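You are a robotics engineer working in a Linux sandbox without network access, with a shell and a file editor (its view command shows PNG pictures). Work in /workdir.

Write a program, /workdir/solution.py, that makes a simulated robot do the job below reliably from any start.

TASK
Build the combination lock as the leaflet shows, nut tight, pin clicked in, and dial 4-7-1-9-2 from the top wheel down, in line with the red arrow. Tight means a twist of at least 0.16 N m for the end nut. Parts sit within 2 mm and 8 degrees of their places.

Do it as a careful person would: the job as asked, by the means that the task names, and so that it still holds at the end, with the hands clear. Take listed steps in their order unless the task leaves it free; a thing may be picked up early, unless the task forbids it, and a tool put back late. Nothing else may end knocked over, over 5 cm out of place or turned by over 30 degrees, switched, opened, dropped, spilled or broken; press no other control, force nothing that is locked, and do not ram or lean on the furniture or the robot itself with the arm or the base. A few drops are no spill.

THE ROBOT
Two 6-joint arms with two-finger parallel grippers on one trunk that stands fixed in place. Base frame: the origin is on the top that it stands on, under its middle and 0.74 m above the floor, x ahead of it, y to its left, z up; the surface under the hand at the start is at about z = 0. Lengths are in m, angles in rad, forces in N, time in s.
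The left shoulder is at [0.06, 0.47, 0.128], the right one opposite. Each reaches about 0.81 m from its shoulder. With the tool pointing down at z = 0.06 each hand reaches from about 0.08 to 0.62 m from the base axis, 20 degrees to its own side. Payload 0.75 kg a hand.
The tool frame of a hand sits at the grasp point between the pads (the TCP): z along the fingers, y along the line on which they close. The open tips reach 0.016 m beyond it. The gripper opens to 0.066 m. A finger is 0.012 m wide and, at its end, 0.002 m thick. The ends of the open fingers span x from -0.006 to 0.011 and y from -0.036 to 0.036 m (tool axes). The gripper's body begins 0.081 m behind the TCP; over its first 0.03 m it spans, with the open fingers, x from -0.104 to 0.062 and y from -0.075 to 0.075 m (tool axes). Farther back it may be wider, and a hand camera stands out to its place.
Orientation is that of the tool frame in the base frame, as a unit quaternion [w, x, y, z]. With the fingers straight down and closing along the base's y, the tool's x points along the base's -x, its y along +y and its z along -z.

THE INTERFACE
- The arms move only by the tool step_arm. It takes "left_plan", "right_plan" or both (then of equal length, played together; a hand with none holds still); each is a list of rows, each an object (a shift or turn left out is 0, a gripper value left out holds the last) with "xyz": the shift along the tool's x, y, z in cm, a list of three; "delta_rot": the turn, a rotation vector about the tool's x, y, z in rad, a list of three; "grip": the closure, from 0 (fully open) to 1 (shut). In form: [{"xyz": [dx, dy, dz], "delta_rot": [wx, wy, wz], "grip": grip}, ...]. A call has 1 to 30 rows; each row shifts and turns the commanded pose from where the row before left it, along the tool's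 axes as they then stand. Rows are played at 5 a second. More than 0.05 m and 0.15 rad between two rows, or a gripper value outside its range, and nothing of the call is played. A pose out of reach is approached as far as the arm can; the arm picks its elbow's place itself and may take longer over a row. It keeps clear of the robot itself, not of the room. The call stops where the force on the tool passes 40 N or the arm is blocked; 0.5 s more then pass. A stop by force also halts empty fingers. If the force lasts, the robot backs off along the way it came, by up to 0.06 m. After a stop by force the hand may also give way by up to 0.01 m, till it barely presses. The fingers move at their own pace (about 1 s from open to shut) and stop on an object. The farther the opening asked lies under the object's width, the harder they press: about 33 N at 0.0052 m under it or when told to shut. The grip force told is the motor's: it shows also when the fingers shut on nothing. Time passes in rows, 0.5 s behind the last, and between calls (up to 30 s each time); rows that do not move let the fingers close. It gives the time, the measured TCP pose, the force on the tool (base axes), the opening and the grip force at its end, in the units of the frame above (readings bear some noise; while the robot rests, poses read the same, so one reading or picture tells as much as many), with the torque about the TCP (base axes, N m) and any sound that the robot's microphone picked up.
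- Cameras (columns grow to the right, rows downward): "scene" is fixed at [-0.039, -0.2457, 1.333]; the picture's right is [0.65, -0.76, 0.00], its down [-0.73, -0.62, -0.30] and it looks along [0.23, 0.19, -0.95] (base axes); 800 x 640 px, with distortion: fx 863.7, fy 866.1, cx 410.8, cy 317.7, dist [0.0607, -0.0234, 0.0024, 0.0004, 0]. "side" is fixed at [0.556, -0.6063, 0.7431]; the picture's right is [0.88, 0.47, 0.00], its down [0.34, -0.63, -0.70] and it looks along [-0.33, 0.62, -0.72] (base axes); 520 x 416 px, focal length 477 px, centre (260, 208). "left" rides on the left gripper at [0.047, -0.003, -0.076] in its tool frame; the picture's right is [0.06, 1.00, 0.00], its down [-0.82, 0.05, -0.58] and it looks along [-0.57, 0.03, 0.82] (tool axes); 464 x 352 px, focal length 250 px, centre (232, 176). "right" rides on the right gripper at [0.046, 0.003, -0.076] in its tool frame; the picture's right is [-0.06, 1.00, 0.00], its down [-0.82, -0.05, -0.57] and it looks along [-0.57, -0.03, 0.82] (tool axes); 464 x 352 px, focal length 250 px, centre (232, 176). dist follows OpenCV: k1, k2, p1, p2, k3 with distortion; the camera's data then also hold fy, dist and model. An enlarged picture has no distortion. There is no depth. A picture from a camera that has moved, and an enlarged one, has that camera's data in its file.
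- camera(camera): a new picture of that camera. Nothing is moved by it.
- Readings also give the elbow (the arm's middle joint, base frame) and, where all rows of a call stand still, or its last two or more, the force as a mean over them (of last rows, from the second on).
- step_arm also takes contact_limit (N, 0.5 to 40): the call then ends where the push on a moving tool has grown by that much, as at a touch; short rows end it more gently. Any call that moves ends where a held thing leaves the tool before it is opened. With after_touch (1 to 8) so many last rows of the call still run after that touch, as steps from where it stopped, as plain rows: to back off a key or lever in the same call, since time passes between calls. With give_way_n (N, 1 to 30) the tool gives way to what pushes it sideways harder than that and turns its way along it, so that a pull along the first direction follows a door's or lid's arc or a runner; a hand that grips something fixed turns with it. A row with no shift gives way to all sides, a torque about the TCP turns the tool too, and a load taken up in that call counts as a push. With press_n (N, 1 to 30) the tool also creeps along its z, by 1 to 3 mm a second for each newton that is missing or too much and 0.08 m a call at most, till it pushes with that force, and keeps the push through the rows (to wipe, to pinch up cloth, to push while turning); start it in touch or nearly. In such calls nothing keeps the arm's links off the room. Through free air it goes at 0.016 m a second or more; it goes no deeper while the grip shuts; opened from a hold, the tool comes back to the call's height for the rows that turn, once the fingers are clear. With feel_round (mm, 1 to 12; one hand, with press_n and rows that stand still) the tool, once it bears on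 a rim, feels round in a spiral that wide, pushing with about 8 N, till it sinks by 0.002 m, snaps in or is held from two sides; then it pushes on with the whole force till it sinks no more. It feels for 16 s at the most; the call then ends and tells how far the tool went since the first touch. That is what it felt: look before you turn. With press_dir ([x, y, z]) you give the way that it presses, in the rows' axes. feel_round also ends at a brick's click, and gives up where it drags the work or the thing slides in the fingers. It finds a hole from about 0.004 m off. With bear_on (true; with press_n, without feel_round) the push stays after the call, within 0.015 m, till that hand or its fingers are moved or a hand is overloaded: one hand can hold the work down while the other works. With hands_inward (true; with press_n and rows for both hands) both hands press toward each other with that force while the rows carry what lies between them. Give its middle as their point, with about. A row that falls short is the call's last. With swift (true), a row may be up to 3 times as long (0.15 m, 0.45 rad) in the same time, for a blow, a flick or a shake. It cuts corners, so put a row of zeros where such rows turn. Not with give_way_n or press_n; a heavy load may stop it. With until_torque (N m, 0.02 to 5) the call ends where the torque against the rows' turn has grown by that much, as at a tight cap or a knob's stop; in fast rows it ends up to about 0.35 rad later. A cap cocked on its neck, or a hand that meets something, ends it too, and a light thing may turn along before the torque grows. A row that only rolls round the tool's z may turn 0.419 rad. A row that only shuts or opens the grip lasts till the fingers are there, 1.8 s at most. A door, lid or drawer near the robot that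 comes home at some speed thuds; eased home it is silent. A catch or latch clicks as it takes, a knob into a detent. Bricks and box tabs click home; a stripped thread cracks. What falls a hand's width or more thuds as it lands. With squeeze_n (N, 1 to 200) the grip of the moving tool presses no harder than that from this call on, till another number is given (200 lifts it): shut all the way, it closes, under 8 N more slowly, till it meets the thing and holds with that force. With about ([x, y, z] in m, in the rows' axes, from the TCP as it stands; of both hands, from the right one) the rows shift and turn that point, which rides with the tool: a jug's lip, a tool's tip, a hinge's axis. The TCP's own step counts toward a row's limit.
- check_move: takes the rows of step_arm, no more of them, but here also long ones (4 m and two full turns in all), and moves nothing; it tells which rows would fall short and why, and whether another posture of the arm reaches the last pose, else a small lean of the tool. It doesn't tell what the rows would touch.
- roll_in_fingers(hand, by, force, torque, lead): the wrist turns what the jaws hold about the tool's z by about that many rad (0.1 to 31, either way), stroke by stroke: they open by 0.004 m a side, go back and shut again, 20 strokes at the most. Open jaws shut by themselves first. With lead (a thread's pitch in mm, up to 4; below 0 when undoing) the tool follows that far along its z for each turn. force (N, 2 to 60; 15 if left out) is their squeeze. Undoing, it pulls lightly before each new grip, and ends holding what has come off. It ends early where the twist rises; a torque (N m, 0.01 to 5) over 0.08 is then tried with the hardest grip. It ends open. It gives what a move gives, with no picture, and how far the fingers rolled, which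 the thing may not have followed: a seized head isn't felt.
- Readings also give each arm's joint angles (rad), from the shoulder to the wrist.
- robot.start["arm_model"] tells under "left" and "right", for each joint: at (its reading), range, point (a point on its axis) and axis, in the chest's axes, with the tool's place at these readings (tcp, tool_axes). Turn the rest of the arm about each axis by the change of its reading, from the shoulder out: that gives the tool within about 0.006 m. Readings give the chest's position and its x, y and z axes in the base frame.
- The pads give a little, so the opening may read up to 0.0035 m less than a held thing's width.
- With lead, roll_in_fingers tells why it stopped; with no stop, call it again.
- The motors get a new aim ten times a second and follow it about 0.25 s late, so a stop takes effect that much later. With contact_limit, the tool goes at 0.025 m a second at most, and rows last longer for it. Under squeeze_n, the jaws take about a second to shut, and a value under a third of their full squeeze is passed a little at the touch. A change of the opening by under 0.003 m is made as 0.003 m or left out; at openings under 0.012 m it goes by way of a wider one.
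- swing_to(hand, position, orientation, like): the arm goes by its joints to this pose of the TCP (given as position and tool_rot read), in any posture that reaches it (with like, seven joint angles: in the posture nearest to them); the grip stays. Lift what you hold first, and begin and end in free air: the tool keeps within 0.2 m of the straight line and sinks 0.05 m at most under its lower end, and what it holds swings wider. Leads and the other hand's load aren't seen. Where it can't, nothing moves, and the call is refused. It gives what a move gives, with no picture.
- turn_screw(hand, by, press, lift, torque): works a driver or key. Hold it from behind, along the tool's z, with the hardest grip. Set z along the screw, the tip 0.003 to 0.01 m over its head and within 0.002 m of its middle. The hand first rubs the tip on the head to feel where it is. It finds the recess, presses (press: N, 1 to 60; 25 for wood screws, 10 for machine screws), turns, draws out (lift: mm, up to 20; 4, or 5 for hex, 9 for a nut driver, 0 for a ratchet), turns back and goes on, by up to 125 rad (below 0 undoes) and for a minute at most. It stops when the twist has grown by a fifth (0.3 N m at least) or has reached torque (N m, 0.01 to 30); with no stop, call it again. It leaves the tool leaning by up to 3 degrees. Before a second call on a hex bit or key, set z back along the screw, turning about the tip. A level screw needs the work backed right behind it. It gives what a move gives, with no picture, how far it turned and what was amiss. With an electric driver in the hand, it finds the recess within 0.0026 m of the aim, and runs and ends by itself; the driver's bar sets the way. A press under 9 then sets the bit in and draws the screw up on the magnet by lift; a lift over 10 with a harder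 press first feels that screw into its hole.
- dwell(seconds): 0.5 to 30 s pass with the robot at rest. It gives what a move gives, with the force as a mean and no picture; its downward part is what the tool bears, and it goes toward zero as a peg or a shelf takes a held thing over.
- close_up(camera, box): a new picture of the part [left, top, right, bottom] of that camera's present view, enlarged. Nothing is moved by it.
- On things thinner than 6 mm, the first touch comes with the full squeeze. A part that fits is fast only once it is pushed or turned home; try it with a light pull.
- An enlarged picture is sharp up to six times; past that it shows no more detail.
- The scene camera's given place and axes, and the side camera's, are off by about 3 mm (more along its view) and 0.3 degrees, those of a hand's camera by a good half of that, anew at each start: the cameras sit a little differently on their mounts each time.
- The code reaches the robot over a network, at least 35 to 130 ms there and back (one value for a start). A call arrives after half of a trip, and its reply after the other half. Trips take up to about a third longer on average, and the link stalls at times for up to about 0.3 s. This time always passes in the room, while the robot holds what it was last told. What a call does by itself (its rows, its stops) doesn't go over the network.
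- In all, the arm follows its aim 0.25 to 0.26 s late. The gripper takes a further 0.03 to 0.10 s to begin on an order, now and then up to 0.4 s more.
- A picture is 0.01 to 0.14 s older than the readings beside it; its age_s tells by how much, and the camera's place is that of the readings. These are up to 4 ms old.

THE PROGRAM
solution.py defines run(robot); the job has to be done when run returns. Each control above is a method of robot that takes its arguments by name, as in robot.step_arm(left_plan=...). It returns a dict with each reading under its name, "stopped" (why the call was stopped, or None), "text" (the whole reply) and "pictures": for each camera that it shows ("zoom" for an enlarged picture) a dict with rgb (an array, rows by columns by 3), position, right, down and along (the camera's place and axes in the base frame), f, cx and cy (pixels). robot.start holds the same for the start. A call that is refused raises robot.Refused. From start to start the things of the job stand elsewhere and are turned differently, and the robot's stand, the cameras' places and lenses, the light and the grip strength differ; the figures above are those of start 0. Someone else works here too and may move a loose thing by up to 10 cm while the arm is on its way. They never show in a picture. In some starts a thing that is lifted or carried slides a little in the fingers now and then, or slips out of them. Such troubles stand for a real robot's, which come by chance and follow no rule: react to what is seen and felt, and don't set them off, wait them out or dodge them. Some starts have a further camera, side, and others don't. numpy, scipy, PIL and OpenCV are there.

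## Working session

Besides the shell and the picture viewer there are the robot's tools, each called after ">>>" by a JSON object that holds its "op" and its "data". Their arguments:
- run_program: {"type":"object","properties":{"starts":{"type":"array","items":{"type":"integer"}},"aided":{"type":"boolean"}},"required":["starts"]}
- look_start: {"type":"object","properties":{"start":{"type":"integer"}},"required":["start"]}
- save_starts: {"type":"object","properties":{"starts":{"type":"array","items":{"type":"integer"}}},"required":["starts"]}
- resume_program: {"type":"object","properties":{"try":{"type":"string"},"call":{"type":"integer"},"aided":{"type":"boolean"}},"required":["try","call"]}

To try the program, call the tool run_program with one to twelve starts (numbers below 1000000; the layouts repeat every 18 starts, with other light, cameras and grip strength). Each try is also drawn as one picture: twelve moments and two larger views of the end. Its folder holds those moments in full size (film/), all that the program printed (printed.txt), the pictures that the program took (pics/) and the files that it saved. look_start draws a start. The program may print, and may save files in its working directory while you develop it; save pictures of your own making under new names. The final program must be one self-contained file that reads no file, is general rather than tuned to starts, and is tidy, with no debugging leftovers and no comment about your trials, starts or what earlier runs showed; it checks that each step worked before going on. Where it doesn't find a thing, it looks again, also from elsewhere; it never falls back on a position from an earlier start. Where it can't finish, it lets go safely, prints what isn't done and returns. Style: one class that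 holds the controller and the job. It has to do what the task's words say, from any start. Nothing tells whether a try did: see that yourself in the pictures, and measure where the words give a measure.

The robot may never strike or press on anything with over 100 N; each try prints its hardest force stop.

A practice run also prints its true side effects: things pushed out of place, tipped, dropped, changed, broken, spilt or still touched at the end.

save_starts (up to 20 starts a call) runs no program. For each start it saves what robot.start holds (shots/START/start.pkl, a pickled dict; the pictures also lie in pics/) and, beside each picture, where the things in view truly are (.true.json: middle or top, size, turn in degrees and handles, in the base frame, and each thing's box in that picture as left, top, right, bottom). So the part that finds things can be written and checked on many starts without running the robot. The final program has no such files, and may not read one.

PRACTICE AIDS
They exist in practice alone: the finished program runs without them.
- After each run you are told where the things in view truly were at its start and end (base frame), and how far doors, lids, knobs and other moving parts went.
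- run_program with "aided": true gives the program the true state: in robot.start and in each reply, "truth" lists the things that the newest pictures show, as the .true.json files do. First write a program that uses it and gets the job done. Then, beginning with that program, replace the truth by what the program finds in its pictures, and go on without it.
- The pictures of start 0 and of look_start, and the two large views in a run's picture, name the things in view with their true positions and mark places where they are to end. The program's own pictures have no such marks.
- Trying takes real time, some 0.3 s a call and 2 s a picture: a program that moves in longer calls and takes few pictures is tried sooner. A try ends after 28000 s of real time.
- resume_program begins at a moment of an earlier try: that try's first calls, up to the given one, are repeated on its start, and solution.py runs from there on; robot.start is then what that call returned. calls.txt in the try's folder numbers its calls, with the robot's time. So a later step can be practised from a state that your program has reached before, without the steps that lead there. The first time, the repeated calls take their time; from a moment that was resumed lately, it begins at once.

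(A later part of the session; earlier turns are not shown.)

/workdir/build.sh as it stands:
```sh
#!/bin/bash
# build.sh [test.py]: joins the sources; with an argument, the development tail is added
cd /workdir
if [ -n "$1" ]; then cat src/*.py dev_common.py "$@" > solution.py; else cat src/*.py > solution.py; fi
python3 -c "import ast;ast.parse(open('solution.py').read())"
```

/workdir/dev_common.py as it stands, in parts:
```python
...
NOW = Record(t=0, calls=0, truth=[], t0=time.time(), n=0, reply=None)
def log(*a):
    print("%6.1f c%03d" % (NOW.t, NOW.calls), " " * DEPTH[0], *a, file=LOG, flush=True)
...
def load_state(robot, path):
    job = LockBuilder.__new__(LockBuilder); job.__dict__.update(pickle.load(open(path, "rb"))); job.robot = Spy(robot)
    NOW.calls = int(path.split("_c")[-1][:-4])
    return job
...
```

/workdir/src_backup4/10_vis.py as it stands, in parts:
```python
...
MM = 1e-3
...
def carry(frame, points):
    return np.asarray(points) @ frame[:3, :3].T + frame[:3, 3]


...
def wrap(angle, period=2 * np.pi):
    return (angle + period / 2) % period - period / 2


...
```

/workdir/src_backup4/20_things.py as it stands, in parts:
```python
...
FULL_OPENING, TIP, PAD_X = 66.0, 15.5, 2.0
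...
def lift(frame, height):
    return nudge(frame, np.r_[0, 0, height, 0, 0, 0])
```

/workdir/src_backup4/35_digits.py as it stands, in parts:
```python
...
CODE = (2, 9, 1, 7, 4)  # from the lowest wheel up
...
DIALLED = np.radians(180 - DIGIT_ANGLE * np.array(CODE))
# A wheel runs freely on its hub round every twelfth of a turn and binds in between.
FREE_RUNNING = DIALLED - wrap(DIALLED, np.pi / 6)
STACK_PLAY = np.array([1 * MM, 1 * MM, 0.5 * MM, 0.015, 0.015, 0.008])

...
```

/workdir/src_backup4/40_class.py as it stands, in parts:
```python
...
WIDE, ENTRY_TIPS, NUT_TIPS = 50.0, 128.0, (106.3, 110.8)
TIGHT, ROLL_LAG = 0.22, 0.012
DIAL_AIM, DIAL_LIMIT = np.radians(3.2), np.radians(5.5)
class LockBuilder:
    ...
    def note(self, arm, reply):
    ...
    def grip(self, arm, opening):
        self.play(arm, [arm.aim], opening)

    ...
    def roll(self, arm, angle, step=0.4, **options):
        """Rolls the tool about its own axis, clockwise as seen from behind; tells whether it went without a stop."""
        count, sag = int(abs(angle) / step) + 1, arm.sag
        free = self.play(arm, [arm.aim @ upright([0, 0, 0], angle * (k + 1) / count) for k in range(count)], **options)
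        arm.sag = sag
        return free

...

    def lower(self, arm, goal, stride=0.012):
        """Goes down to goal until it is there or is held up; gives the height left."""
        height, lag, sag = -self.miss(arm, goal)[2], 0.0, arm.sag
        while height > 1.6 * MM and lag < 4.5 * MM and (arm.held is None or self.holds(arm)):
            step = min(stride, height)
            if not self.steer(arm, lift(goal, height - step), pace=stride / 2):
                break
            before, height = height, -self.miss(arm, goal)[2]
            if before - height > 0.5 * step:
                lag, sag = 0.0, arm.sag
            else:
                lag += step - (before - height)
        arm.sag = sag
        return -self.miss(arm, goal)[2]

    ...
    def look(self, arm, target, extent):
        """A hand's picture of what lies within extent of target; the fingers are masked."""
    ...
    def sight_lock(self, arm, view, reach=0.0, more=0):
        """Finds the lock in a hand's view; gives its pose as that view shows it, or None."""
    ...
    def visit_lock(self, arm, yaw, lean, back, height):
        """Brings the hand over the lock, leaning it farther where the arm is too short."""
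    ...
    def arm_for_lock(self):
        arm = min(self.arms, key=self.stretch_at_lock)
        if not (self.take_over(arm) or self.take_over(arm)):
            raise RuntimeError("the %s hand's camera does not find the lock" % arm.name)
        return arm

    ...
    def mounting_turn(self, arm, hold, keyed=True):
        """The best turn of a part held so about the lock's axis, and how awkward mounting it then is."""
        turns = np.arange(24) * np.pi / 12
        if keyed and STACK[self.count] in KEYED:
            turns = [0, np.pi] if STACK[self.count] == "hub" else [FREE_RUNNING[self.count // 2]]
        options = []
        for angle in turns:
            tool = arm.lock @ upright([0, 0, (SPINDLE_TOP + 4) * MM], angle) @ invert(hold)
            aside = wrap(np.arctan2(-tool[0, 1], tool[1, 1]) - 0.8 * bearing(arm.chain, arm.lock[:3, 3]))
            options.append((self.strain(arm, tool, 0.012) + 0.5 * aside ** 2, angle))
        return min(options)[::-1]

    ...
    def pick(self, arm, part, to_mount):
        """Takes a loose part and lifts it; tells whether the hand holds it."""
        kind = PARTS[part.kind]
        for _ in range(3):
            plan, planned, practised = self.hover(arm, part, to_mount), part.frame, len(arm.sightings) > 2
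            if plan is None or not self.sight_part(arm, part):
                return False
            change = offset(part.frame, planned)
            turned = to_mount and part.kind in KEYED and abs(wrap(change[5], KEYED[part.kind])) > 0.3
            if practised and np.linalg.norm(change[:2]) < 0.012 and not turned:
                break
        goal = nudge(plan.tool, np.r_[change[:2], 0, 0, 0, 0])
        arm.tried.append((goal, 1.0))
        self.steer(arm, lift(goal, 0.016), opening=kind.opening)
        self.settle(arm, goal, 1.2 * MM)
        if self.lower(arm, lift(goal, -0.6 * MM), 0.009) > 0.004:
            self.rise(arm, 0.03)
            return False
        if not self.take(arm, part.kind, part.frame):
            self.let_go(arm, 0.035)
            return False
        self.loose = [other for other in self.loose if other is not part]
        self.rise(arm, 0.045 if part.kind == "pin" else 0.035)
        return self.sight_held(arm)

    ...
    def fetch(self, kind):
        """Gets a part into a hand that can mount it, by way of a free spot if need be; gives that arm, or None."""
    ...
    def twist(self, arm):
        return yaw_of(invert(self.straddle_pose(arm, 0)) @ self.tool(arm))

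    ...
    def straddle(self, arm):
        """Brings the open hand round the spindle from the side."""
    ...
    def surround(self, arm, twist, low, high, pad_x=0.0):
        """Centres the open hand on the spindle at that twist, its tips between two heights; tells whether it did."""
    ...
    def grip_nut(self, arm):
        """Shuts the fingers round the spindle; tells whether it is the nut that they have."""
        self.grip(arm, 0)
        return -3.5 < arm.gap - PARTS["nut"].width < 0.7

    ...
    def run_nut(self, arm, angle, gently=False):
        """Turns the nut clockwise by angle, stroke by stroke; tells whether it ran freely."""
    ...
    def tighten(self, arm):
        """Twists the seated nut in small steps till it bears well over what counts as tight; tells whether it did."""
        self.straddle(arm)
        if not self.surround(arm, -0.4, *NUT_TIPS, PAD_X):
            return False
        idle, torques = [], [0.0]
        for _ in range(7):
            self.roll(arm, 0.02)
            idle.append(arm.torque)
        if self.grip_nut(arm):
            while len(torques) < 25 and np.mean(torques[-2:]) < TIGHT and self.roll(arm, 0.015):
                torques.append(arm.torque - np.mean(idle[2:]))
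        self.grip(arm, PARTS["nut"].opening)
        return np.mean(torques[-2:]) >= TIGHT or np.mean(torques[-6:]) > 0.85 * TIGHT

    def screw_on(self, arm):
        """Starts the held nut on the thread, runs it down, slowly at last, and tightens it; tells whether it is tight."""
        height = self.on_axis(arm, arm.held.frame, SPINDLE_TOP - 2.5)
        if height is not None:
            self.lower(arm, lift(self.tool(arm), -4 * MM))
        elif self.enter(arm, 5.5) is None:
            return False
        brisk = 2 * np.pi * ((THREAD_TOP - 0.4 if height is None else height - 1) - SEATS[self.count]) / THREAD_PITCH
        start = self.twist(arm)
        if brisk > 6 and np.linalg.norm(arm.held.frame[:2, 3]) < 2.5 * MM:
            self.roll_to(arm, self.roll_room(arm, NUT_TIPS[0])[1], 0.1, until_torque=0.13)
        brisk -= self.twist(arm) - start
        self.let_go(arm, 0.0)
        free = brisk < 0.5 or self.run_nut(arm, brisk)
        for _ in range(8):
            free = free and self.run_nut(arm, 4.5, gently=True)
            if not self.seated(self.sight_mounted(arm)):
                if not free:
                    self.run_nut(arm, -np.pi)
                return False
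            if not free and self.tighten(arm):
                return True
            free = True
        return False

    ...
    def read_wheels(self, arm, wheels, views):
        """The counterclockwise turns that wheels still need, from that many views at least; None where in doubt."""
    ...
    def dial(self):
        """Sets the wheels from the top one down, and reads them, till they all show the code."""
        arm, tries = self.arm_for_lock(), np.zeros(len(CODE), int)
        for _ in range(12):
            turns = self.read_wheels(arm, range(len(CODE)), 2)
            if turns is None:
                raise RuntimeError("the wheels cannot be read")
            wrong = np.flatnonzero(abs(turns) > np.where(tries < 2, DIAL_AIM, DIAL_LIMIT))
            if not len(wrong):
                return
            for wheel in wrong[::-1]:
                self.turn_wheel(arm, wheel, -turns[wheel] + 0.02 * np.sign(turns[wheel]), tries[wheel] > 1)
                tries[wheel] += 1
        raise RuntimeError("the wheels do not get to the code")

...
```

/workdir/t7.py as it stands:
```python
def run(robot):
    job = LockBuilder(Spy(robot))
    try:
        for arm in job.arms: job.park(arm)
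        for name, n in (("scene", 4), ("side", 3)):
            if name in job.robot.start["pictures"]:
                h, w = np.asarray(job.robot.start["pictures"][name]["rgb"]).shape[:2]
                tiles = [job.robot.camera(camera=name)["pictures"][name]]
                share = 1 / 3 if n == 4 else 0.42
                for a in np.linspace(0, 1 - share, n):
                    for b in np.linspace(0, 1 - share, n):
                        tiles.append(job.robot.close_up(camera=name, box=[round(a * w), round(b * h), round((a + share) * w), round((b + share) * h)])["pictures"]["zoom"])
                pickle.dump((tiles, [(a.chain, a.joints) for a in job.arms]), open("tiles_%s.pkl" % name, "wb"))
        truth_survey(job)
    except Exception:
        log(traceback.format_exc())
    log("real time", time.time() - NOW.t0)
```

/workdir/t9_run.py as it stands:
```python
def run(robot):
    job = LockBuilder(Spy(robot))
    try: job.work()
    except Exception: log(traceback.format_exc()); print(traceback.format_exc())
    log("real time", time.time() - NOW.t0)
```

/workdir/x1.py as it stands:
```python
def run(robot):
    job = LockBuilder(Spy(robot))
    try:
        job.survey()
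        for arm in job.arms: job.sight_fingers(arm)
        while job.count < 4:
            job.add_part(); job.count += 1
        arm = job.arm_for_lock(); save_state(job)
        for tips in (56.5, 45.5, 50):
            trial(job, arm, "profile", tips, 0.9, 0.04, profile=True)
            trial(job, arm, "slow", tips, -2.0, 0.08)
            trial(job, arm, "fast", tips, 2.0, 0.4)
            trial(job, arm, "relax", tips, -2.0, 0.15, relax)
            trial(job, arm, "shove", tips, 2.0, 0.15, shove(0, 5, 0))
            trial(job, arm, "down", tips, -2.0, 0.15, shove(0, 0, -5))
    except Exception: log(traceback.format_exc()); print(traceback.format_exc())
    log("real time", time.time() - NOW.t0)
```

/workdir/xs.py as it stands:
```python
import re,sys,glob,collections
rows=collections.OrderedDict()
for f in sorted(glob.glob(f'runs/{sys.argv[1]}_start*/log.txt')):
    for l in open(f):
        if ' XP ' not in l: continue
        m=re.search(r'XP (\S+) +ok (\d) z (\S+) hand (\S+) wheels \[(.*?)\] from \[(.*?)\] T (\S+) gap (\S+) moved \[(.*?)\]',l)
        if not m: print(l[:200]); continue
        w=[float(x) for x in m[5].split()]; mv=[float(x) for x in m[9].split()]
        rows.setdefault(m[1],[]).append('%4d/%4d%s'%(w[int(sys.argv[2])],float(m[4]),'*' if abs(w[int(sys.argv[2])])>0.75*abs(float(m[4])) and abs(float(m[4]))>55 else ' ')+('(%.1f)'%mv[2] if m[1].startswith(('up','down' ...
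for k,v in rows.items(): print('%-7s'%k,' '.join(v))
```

```bash
cd /workdir && grep -n "load_state" xs.py x1.py x2.py t7.py | head -5; cat > x3.py <<'EOF'
import glob
def nut_yaw(job, arm):
    job.look(arm, carry(arm.lock, [0, 0, 0.09]), 0.09)
    return " ".join("%s %s" % (t["name"][-4:], t["yaw"]) for t in NOW.truth if t["name"] in ("end nut", "combination lock body", "thrust collar"))
def run(robot):
    job = load_state(robot, glob.glob("/workdir/runs/026_start%d/state_12_*.pkl" % START)[0]); job.count = 13
    reply = job.robot.dwell(seconds=0.5)
    for arm in job.arms:
        job.note(arm, reply); arm.aim = arm.read; arm.sag = np.zeros(6); arm.held = None; arm.parked = 0.45
    arm = job.arm_for_lock()
    job.visit_lock(arm, -0.2, -0.4, 0.035, 0.145)
    job.sight_lock(arm, job.look(arm, carry(arm.lock, [0, 0, 0.07]), 0.06))
    job.straddle(arm)
    job.surround(arm, -0.4, *NUT_TIPS, PAD_X)
    idle = []
    for _ in range(7):
        job.roll(arm, 0.02); idle.append(arm.torque)
    print("idle", np.round(idle, 2), nut_yaw(job, arm))
    print("grip", job.grip_nut(arm), nut_yaw(job, arm)); t0 = job.twist(arm)
    for _ in range(14):
        job.roll(arm, 0.015); print("cw hand %.1f net %.2f" % (np.degrees(job.twist(arm) - t0), arm.torque - np.mean(idle[2:])), nut_yaw(job, arm))
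    job.grip(arm, 42); idle = []
    for _ in range(7):
        job.roll(arm, -0.02); idle.append(arm.torque)
    print("idle", np.round(idle, 2), nut_yaw(job, arm))
    job.grip_nut(arm); t0 = job.twist(arm)
    for _ in range(20):
        job.roll(arm, -0.015); print("ccw hand %.1f net %.2f" % (np.degrees(job.twist(arm) - t0), arm.torque - np.mean(idle[2:])), nut_yaw(job, arm))
EOF
echo "START = 104" > xs.py; ./build.sh t9.py xs.py x3.py
```

```text
(no output)
```

>>> {"op": "resume_program", "data": {"try": "026_start104", "call": 883, "aided": true}}

```text
start 104: the program ran to its end; ended at 1005 s after 98 calls; force stops 0; side effects: com nut is still touched; picture: runs/027_start104/film.png
truly, at the start (base frame, m): wheel hub middle [0.364, -0.142, 0.006], turned -64.0 degrees; number wheel middle [0.368, 0.08, 0.004], turned 107.0 degrees; wheel hub middle [0.472, 0.214, 0.006], turned 36.0 degrees; number wheel middle [0.26, -0.272, 0.004], turned -155.0 degrees; wheel hub middle [0.22, 0.298, 0.006], turned -75.0 degrees; number wheel middle [0.435, -0.331, 0.004], turned 118.0 degrees; wheel hub middle [0.302, 0.225, 0.006], turned 59.0 degrees; number wheel middle [0.122, -0.023, 0.004], turned 115.0 degrees; wheel hub middle [0.421, -0.085, 0.006], turned -76.0 degrees; number wheel middle [0.2, -0.102, 0.004], turned -22.0 degrees; thrust collar middle [0.172, 0.044, 0.004], turned -45.0 degrees; end nut middle [0.277, 0.113, 0.005], turned -147.0 degrees; locking pin middle [0.42, -0.253, 0.044], turned -99.0 degrees; combination lock body middle [0.318, -0.03, 0.063], turned -90.0 degrees; pin stand middle [0.42, -0.253, 0.017], turned -99.0 degrees; combination lock leaflet middle [0.594, -0.047, 0.133], turned -91.0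 degrees
truly, at the end (base frame, m): wheel hub middle [0.32, -0.03, 0.058], turned -89.0 degrees; number wheel middle [0.319, -0.03, 0.092], turned 126.0 degrees; wheel hub middle [0.32, -0.03, 0.091], turned 93.0 degrees; number wheel middle [0.32, -0.031, 0.07], turned -122.0 degrees; wheel hub middle [0.32, -0.03, 0.069], turned -90.0 degrees; number wheel middle [0.32, -0.03, 0.081], turned 17.0 degrees; wheel hub middle [0.32, -0.03, 0.08], turned 89.0 degrees; number wheel middle [0.319, -0.03, 0.059], turned -53.0 degrees; wheel hub middle [0.319, -0.03, 0.047], turned -89.0 degrees; number wheel middle [0.32, -0.03, 0.048], turned -157.0 degrees; thrust collar middle [0.319, -0.03, 0.101], turned -59.0 degrees; end nut middle [0.32, -0.03, 0.11], turned -133.0 degrees; locking pin middle [0.32, -0.03, 0.105], turned -72.0 degrees; combination lock body middle [0.318, -0.03, 0.063], turned -89.0 degrees; pin stand middle [0.418, -0.254, 0.017], turned -99.0 degrees; combination lock leaflet middle [0.594, -0.047, 0.133], turned -91.0 degrees
idle [0.09 0.06 0.06 0.12 0.08 0.1  0.07] llar -60.0  nut -148.0 body -90.0
grip True llar -60.0  nut -148.0 body -90.0
cw hand 0.7 net 0.04 llar -61.0  nut -149.0 body -91.0
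cw hand 1.2 net 0.07 llar -62.0  nut -150.0 body -91.0
cw hand 2.2 net 0.14 llar -62.0  nut -150.0 body -91.0
cw hand 3.1 net 0.18 llar -62.0  nut -150.0 body -91.0
cw hand 4.0 net 0.15 llar -62.0  nut -150.0 body -91.0
cw hand 4.9 net 0.13 llar -62.0  nut -150.0 body -91.0
cw hand 5.6 net 0.11 llar -62.0  nut -150.0 body -91.0
cw hand 6.7 net 0.13 llar -62.0  nut -150.0 body -91.0
cw hand 7.3 net 0.12 llar -62.0  nut -150.0 body -91.0
cw hand 8.3 net 0.09 llar -62.0  nut -150.0 body -91.0
cw hand 9.0 net 0.09 llar -62.0  nut -150.0 body -91.0
cw hand 10.1 net 0.15 llar -62.0  nut -150.0 body -91.0
cw hand 10.5 net 0.12 llar -62.0  nut -150.0 body -91.0
cw hand 11.3 net 0.16 llar -62.0  nut -150.0 body -91.0
idle [-0.06 -0.1  -0.07 -0.09 -0.08 -0.09 -0.1 ] llar -62.0  nut -150.0 body -91.0
ccw hand -0.9 net -0.01 llar -61.0  nut -149.0 body -90.0
ccw hand -1.6 net -0.05 llar -60.0  nut -148.0 body -89.0
ccw hand -2.4 net -0.10 llar -59.0  nut -147.0 body -89.0
ccw hand -2.7 net -0.26 llar -59.0  nut -147.0 body -89.0
ccw hand -3.5 net -0.21 llar -59.0  nut -146.0 body -89.0
ccw hand -4.3 net -0.23 llar -59.0  nut -145.0 body -89.0
ccw hand -5.1 net -0.23 llar -59.0  nut -144.0 body -89.0
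ccw hand -6.2 net -0.17 llar -59.0  nut -143.0 body -89.0
ccw hand -7.1 net -0.18 llar -59.0  nut -142.0 body -89.0
ccw hand -8.2 net -0.12 llar -59.0  nut -141.0 body -89.0
ccw hand -8.6 net -0.16 llar -59.0  nut -141.0 body -89.0
ccw hand -9.7 net -0.11 llar -59.0  nut -140.0 body -89.0
ccw hand -10.6 net -0.14 llar -59.0  nut -139.0 body -89.0
ccw hand -11.8 net -0.14 llar -59.0  nut -138.0 body -89.0
ccw hand -12.4 net -0.10 llar -59.0  nut -137.0 body -89.0
ccw hand -13.5 net -0.11 llar -59.0  nut -136.0 body -89.0
ccw hand -14.2 net -0.07 llar -59.0  nut -135.0 body -89.0
ccw hand -15.1 net -0.06 llar -59.0  nut -134.0 body -89.0
ccw hand -15.7 net -0.06 llar -59.0  nut -134.0 body -89.0
ccw hand -16.9 net -0.04 llar -59.0  nut -133.0 body -89.0
```

```bash
cd /workdir && python3 - <<'EOF'
import re
p='src/40_class.py'; s=open(p).read()
def rep(a,b):
    global s
    assert s.count(a)==1,(s.count(a),a)
    s=s.replace(a,b)
rep('TIGHT, ROLL_LAG = 0.22, 0.012','TIGHT, TIGHT_AIM, ROLL_LAG = 0.16, 0.25, 0.012')
rep('''    def lower(self, arm, goal, stride=0.012):
        """Goes down to goal until it is there or is held up; gives the height left."""''',
'''    def lower(self, arm, goal, stride=0.012, patience=4.5 * MM):
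        """Goes down to goal until it is there or lags by more than patience; gives the height left."""''')
rep('while height > 1.6 * MM and lag < 4.5 * MM and','while height > 1.6 * MM and lag < patience and')
rep('if self.lower(arm, lift(goal, -0.6 * MM), 0.009) > 0.004:','if self.lower(arm, lift(goal, -0.6 * MM), 0.009, 0.011) > 0.004:')
rep('''        """Twists the seated nut in small steps till it bears well over what counts as tight; tells whether it did."""
        self.straddle(arm)
        if not self.surround(arm, -0.4, *NUT_TIPS, PAD_X):
            return False
        idle, torques = [], [0.0]
''','''        """Twists the seated nut in small steps, well past tight; gives the torque that it bore beyond the wrist's own."""
        self.straddle(arm)
        if not self.surround(arm, -0.4, *NUT_TIPS, PAD_X):
            return 0.0
        idle, torques = [], [0.0] * 5
''')
rep('''            while len(torques) < 25 and np.mean(torques[-2:]) < TIGHT and self.roll(arm, 0.015):''',
'''            while len(torques) < 28 and np.mean(torques[-3:]) < TIGHT_AIM and self.roll(arm, 0.015):''')
rep('''        return np.mean(torques[-2:]) >= TIGHT or np.mean(torques[-6:]) > 0.85 * TIGHT
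''','''        return max(np.mean(torques[-3:]), np.convolve(torques, np.ones(5) / 5).max())
''')
rep('''        free = brisk < 0.5 or self.run_nut(arm, brisk)
        for _ in range(8):
''','''        free, borne = brisk < 0.5 or self.run_nut(arm, brisk), []
        for _ in range(10):
''')
rep('''            if not free and self.tighten(arm):
                return True
            free = True
''','''            if not free:
                borne.append(self.tighten(arm))
                if max(borne) > TIGHT * (1.35 if len(borne) < 3 else 1.15):
                    return True
            free = True
''')
rep('else [FREE_RUNNING[self.count // 2]]','else [MOUNTED[self.count // 2]]')
rep('''        """Sets the wheels from the top one down, and reads them, till they all show the code."""
        arm, tries = self.arm_for_lock(), np.zeros(len(CODE), int)
        for _ in range(12):
            turns = self.read_wheels(arm, range(len(CODE)), 2)
            if turns is None:
                raise RuntimeError("the wheels cannot be read")
            wrong = np.flatnonzero(abs(turns) > np.where(tries < 2, DIAL_AIM, DIAL_LIMIT))
            if not len(wrong):
                return
            for wheel in wrong[::-1]:
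''','''        """Sets the wheels from the top one down and reads them; a wheel that its neighbour took along is set again."""
        arm, tries = self.arm_for_lock(), np.zeros(len(CODE), int)
        for _ in range(20):
            turns = self.read_wheels(arm, range(len(CODE)), 2)
            if turns is None:
                raise RuntimeError("the wheels cannot be read")
            limits = np.where(tries < 2, DIAL_AIM, DIAL_LIMIT)
            if abs(turns[0]) > limits[0]:  # the pads hold the two lowest wheels together
                turns[1] -= turns[0]
            wrong = np.flatnonzero(abs(turns) > limits)
            if not len(wrong):
                return
            for wheel in wrong[:1] if tries.any() else wrong[::-1]:
''')
rep('''        for _ in range(7):
            arm = self.fetch(kind)''','''        for _ in range(10):
            arm = self.fetch(kind)''')
open(p,'w').write(s)
p='src/35_digits.py'; s=open(p).read()
rep('''# A wheel runs freely on its hub round every twelfth of a turn and binds in between.
FREE_RUNNING = DIALLED - wrap(DIALLED, np.pi / 6)
''','''# A wheel runs freely on its hub round every twelfth of a turn and binds in between,
# so it is put on within the free stretch that its digit lies in.
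FREE_RUNNING = DIALLED - wrap(DIALLED, np.pi / 6)
MOUNTED = DIALLED + np.radians([8, 4, 6, 12, -6])
''')
open(p,'w').write(s)
EOF
grep -n -B3 -A26 '!!.*held thing' runs/026_start107/log.txt | grep -v check_move | cut -c1-200 | head -90
```

```text
426- 219.4 c272   mount left
427- 219.4 c272    thread_on left
428- 219.4 c272     enter left 7
429: 222.4 c274          !! step_arm {'stopped': 'stopped in row 7 (left hand): the held thing left the tool; the commanded pose is now the measured one', 'stopped in row 7 (left hand)': 'the held thi
430- 222.4 c274      travel -> False z 105.2 miss [ 49.2  50.7  36.9   0.9  -0.5 115.6] sag [0 0 0 0 0 0] F [-1.7  3.6 -0.4] gap 0.0
431- 222.4 c274    thread_on -> False 
432- 222.4 c274    let_go left 0.0000
433- 224.2 c275     grip -> None gap 45.6 z 105.2
434- 224.2 c275    sight_mounted left
435- 230.4 c277     travel -> True z 153.7 miss [ 0.8  0.3  1.7  0.2 -0.2 -0.2] sag [ 0  0 -3 -2  5 -4] F [ 0.1 -1.3  4.1] gap 45.6
436- 230.4 c278     sight_lock -> [318.9 119.2 0.1] sup 0.82/204 0.81/204 d042 res [ 0.03  0.06 -0.06 -0.16 -0.2  -0.02] local [-0.01 -0.05  0.12  0.14  0.15  0.  ]
437- 233.8 c280     travel -> True z 156.3 miss [-0.2  1.1 -1.5  0.3  0.1  0.3] sag [ 0  0 -1 -6  5  2] F [ 5.  -7.8  1.1] gap 45.6
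438- 233.8 c281     sight_lock -> [318.8 119.3 0.1] sup 0.64/186 0.65/186 d043 res [ 0.1  -0.08 -0.1  -0.22 -0.04 -0.03] local [-0.09  0.04  0.13  0.15  0.03 -0.  ]
439- 233.8 c281    sight_mounted -> None sup 0.00/101 0.00/101 0.00/103 0.00/109 0.00/112 0.00/116 0.00/123 0.00/123 d044 TRUE 
440- 233.8 c281   mount -> False 
441- 233.8 c281   empty_hands
442- 233.8 c281   survey
443- 233.8 c281    park left 0.4500
444- 239.1 c283     travel -> True z 242.3 miss [ 2.8  0.5  3.2  1.1  0.2 -0.3] sag [ 19   5 -13 -21   8  13] F [4.8 2.  2.9] gap 45.6
445- 239.1 c283    park right 0.4500
446- 239.1 c300    tiles -> (namespace(rgb=array([[[145, 144, 134],
447-        [145, 144, 1 scene
448- 239.1 c300   survey -> None lock [318.8 119.2 0.0] leaflet [476.9 53.0 0.0] pin[305.5 -77.9 6.0] collar[347.3 349.3 0.0] hub[332.9 215.6 0.0] wheel[411.4 -23.0 0.0] wheel[279.8 -251.8 0.0] hub[20
449- 239.1 c300   fetch wheel
450- 239.1 c300    best_grasp -> cost 0.33 left [258.8 65.2 0.0] lean 0.00
451- 239.1 c300    hover left wheel True
452- 253.7 c303     travel -> True z 52.4 miss [ 2.7  4.8 -0.7 -0.6  1.   1.1] sag [ 3 -2  2 -3 -1  5] F [ 1.2 -0.6  3.4] gap 53.7
453- 253.7 c303    hover -> cost 0.33 
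454- 253.7 c305    sight_part -> True sup 0.74/127 0.75/127 d045 res [ 0.18 -0.3   0.13 -0.04  0.11 -0.  ] [258.6 65.5 0.0] yaw 87.9
455- 253.7 c305    best_grasp -> cost 0.46 left [258.6 65.5 0.0] lean 0.00
--
868- 452.4 c505      steer -> True z 17.3 miss [-0.1 -0.4  0.2  0.2  0.2  0.1] sag [ -8  -2 -10 -20  17  11] F [ 1.4 -1.1  5.2] gap 45.9
869- 452.4 c505     lower -> -0.0002 
870- 453.4 c506     grip -> None gap 32.7 z 17.3
871: 455.6 c507         !! step_arm {'stopped': 'stopped in row 4 (right hand): the held thing left the tool; the commanded pose is now the measured one', 'stopped in row 4 (right hand)': 'the held th
872- 455.6 c507     steer -> False z 57.3 miss [ 1.6  2.  -2.  -0.1  0.3  0.5] sag [0 0 0 0 0 0] F [-0.8  1.4  0.2] gap 0.0
873- 455.6 c507     sight_held -> False sup 0.90/125 0.91/125 d094 held [ 2.94  0.   17.39] gap 0.0 axis [-19.8  -0.1] yaw 171.0
874- 455.6 c507    pick -> False 
875- 455.6 c507   empty_hands
876- 455.6 c507    let_go right 0.0000
877- 457.0 c508     grip -> None gap 45.6 z 57.3
878- 457.0 c508   survey
879- 457.0 c508    park left 0.4500
880- 457.0 c508    park right 0.4500
881- 461.0 c510     travel -> True z 243.2 miss [ 0.5 -3.7  2.3 -1.   0.4 -0.4] sag [  4   6 -10 -14   5   8] F [ 0.4  1.4 -3.9] gap 45.6
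882- 461.0 c527    tiles -> (namespace(rgb=array([[[144, 143, 132],
883-        [146, 144, 1 scene
884- 461.0 c527   survey -> None lock [318.8 119.2 0.0] leaflet [476.9 53.0 0.0] pin[305.5 -78.0 6.0] collar[347.3 349.3 0.0] hub[209.0 337.0 0.0] wheel[277.4 -252.8 0.0] wheel[393.4 -91.8 0.0] nut[41
885- 461.0 c527   fetch wheel
886- 461.0 c527    best_grasp -> None 
887- 461.0 c527    best_grasp -> cost 0.21 right [277.4 -252.8 0.0] lean 0.35
888- 461.0 c527    pick right wheel False
889- 461.0 c527     hover right wheel False
890- 470.1 c529      travel -> True z 51.8 miss [-1.6 -0.1  1.4  0.7  0.2 -0.4] sag [ 1 -3 -4  0  4  2] F [1.9 0.  3.7] gap 53.5
891- 470.1 c529     hover -> cost 0.21 
892- 470.1 c531     sight_part -> True sup 0.88/125 0.88/125 d095 res [ 0.3   0.28  0.2  -0.01 -0.24 -0.91] [277.2 -253.1 0.0] yaw 47.0
893- 471.5 c532     steer -> True z 35.0 miss [-1.3 -0.8 -0.9  0.1 -0.2 -0.2] sag [ 1 -3 -2  3  1  1] F [-0.1  0.6  3.5] gap 45.6
894- 471.5 c532     settle right [275.4 -256.1 18.2] 0.0012
895- 472.4 c533      steer -> True z 34.4 miss [ 0.6  0.7  0.7  0.4 -0.9 -0.1] sag [ 1 -3 -1  4 -1 -1] F [-1.7 -1.3 -3.4] gap 45.6
896- 472.4 c533     settle -> True 
897- 472.4 c533     lower right [275.4 -256.1 17.6] 0.0090
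```

```bash
cd /workdir && ./build.sh t9.py t9_run.py && cat > sum.sh <<'EOF'
#!/bin/bash
# sum.sh NNN: the short story of each try of a run
for s in runs/$1_start*; do
  echo "== $s: $(cat $s/printed.txt | tr '\n' ' ' | cut -c1-300)"
  grep -E "!!|empty_hands$|tighten ->|push_in ->|NEED|runs_free -> False|retake" $s/log.txt | grep -vE "NEED \[ *-?[0-9]+\.\]" | sed -E "s/read_wheels.*NEED/NEED/; s/ sup .*//; s/, 'stopped in.*//; s/ +/ /g; s/; the commanded.*//; s/step_arm//" | cut -c1-130 | tr '\n' ';' | sed -E 's/; ?[0-9.]+ c[0-9]+ NEED/ /g'; echo
done
EOF
chmod +x sum.sh
```

```text
(no output)
```

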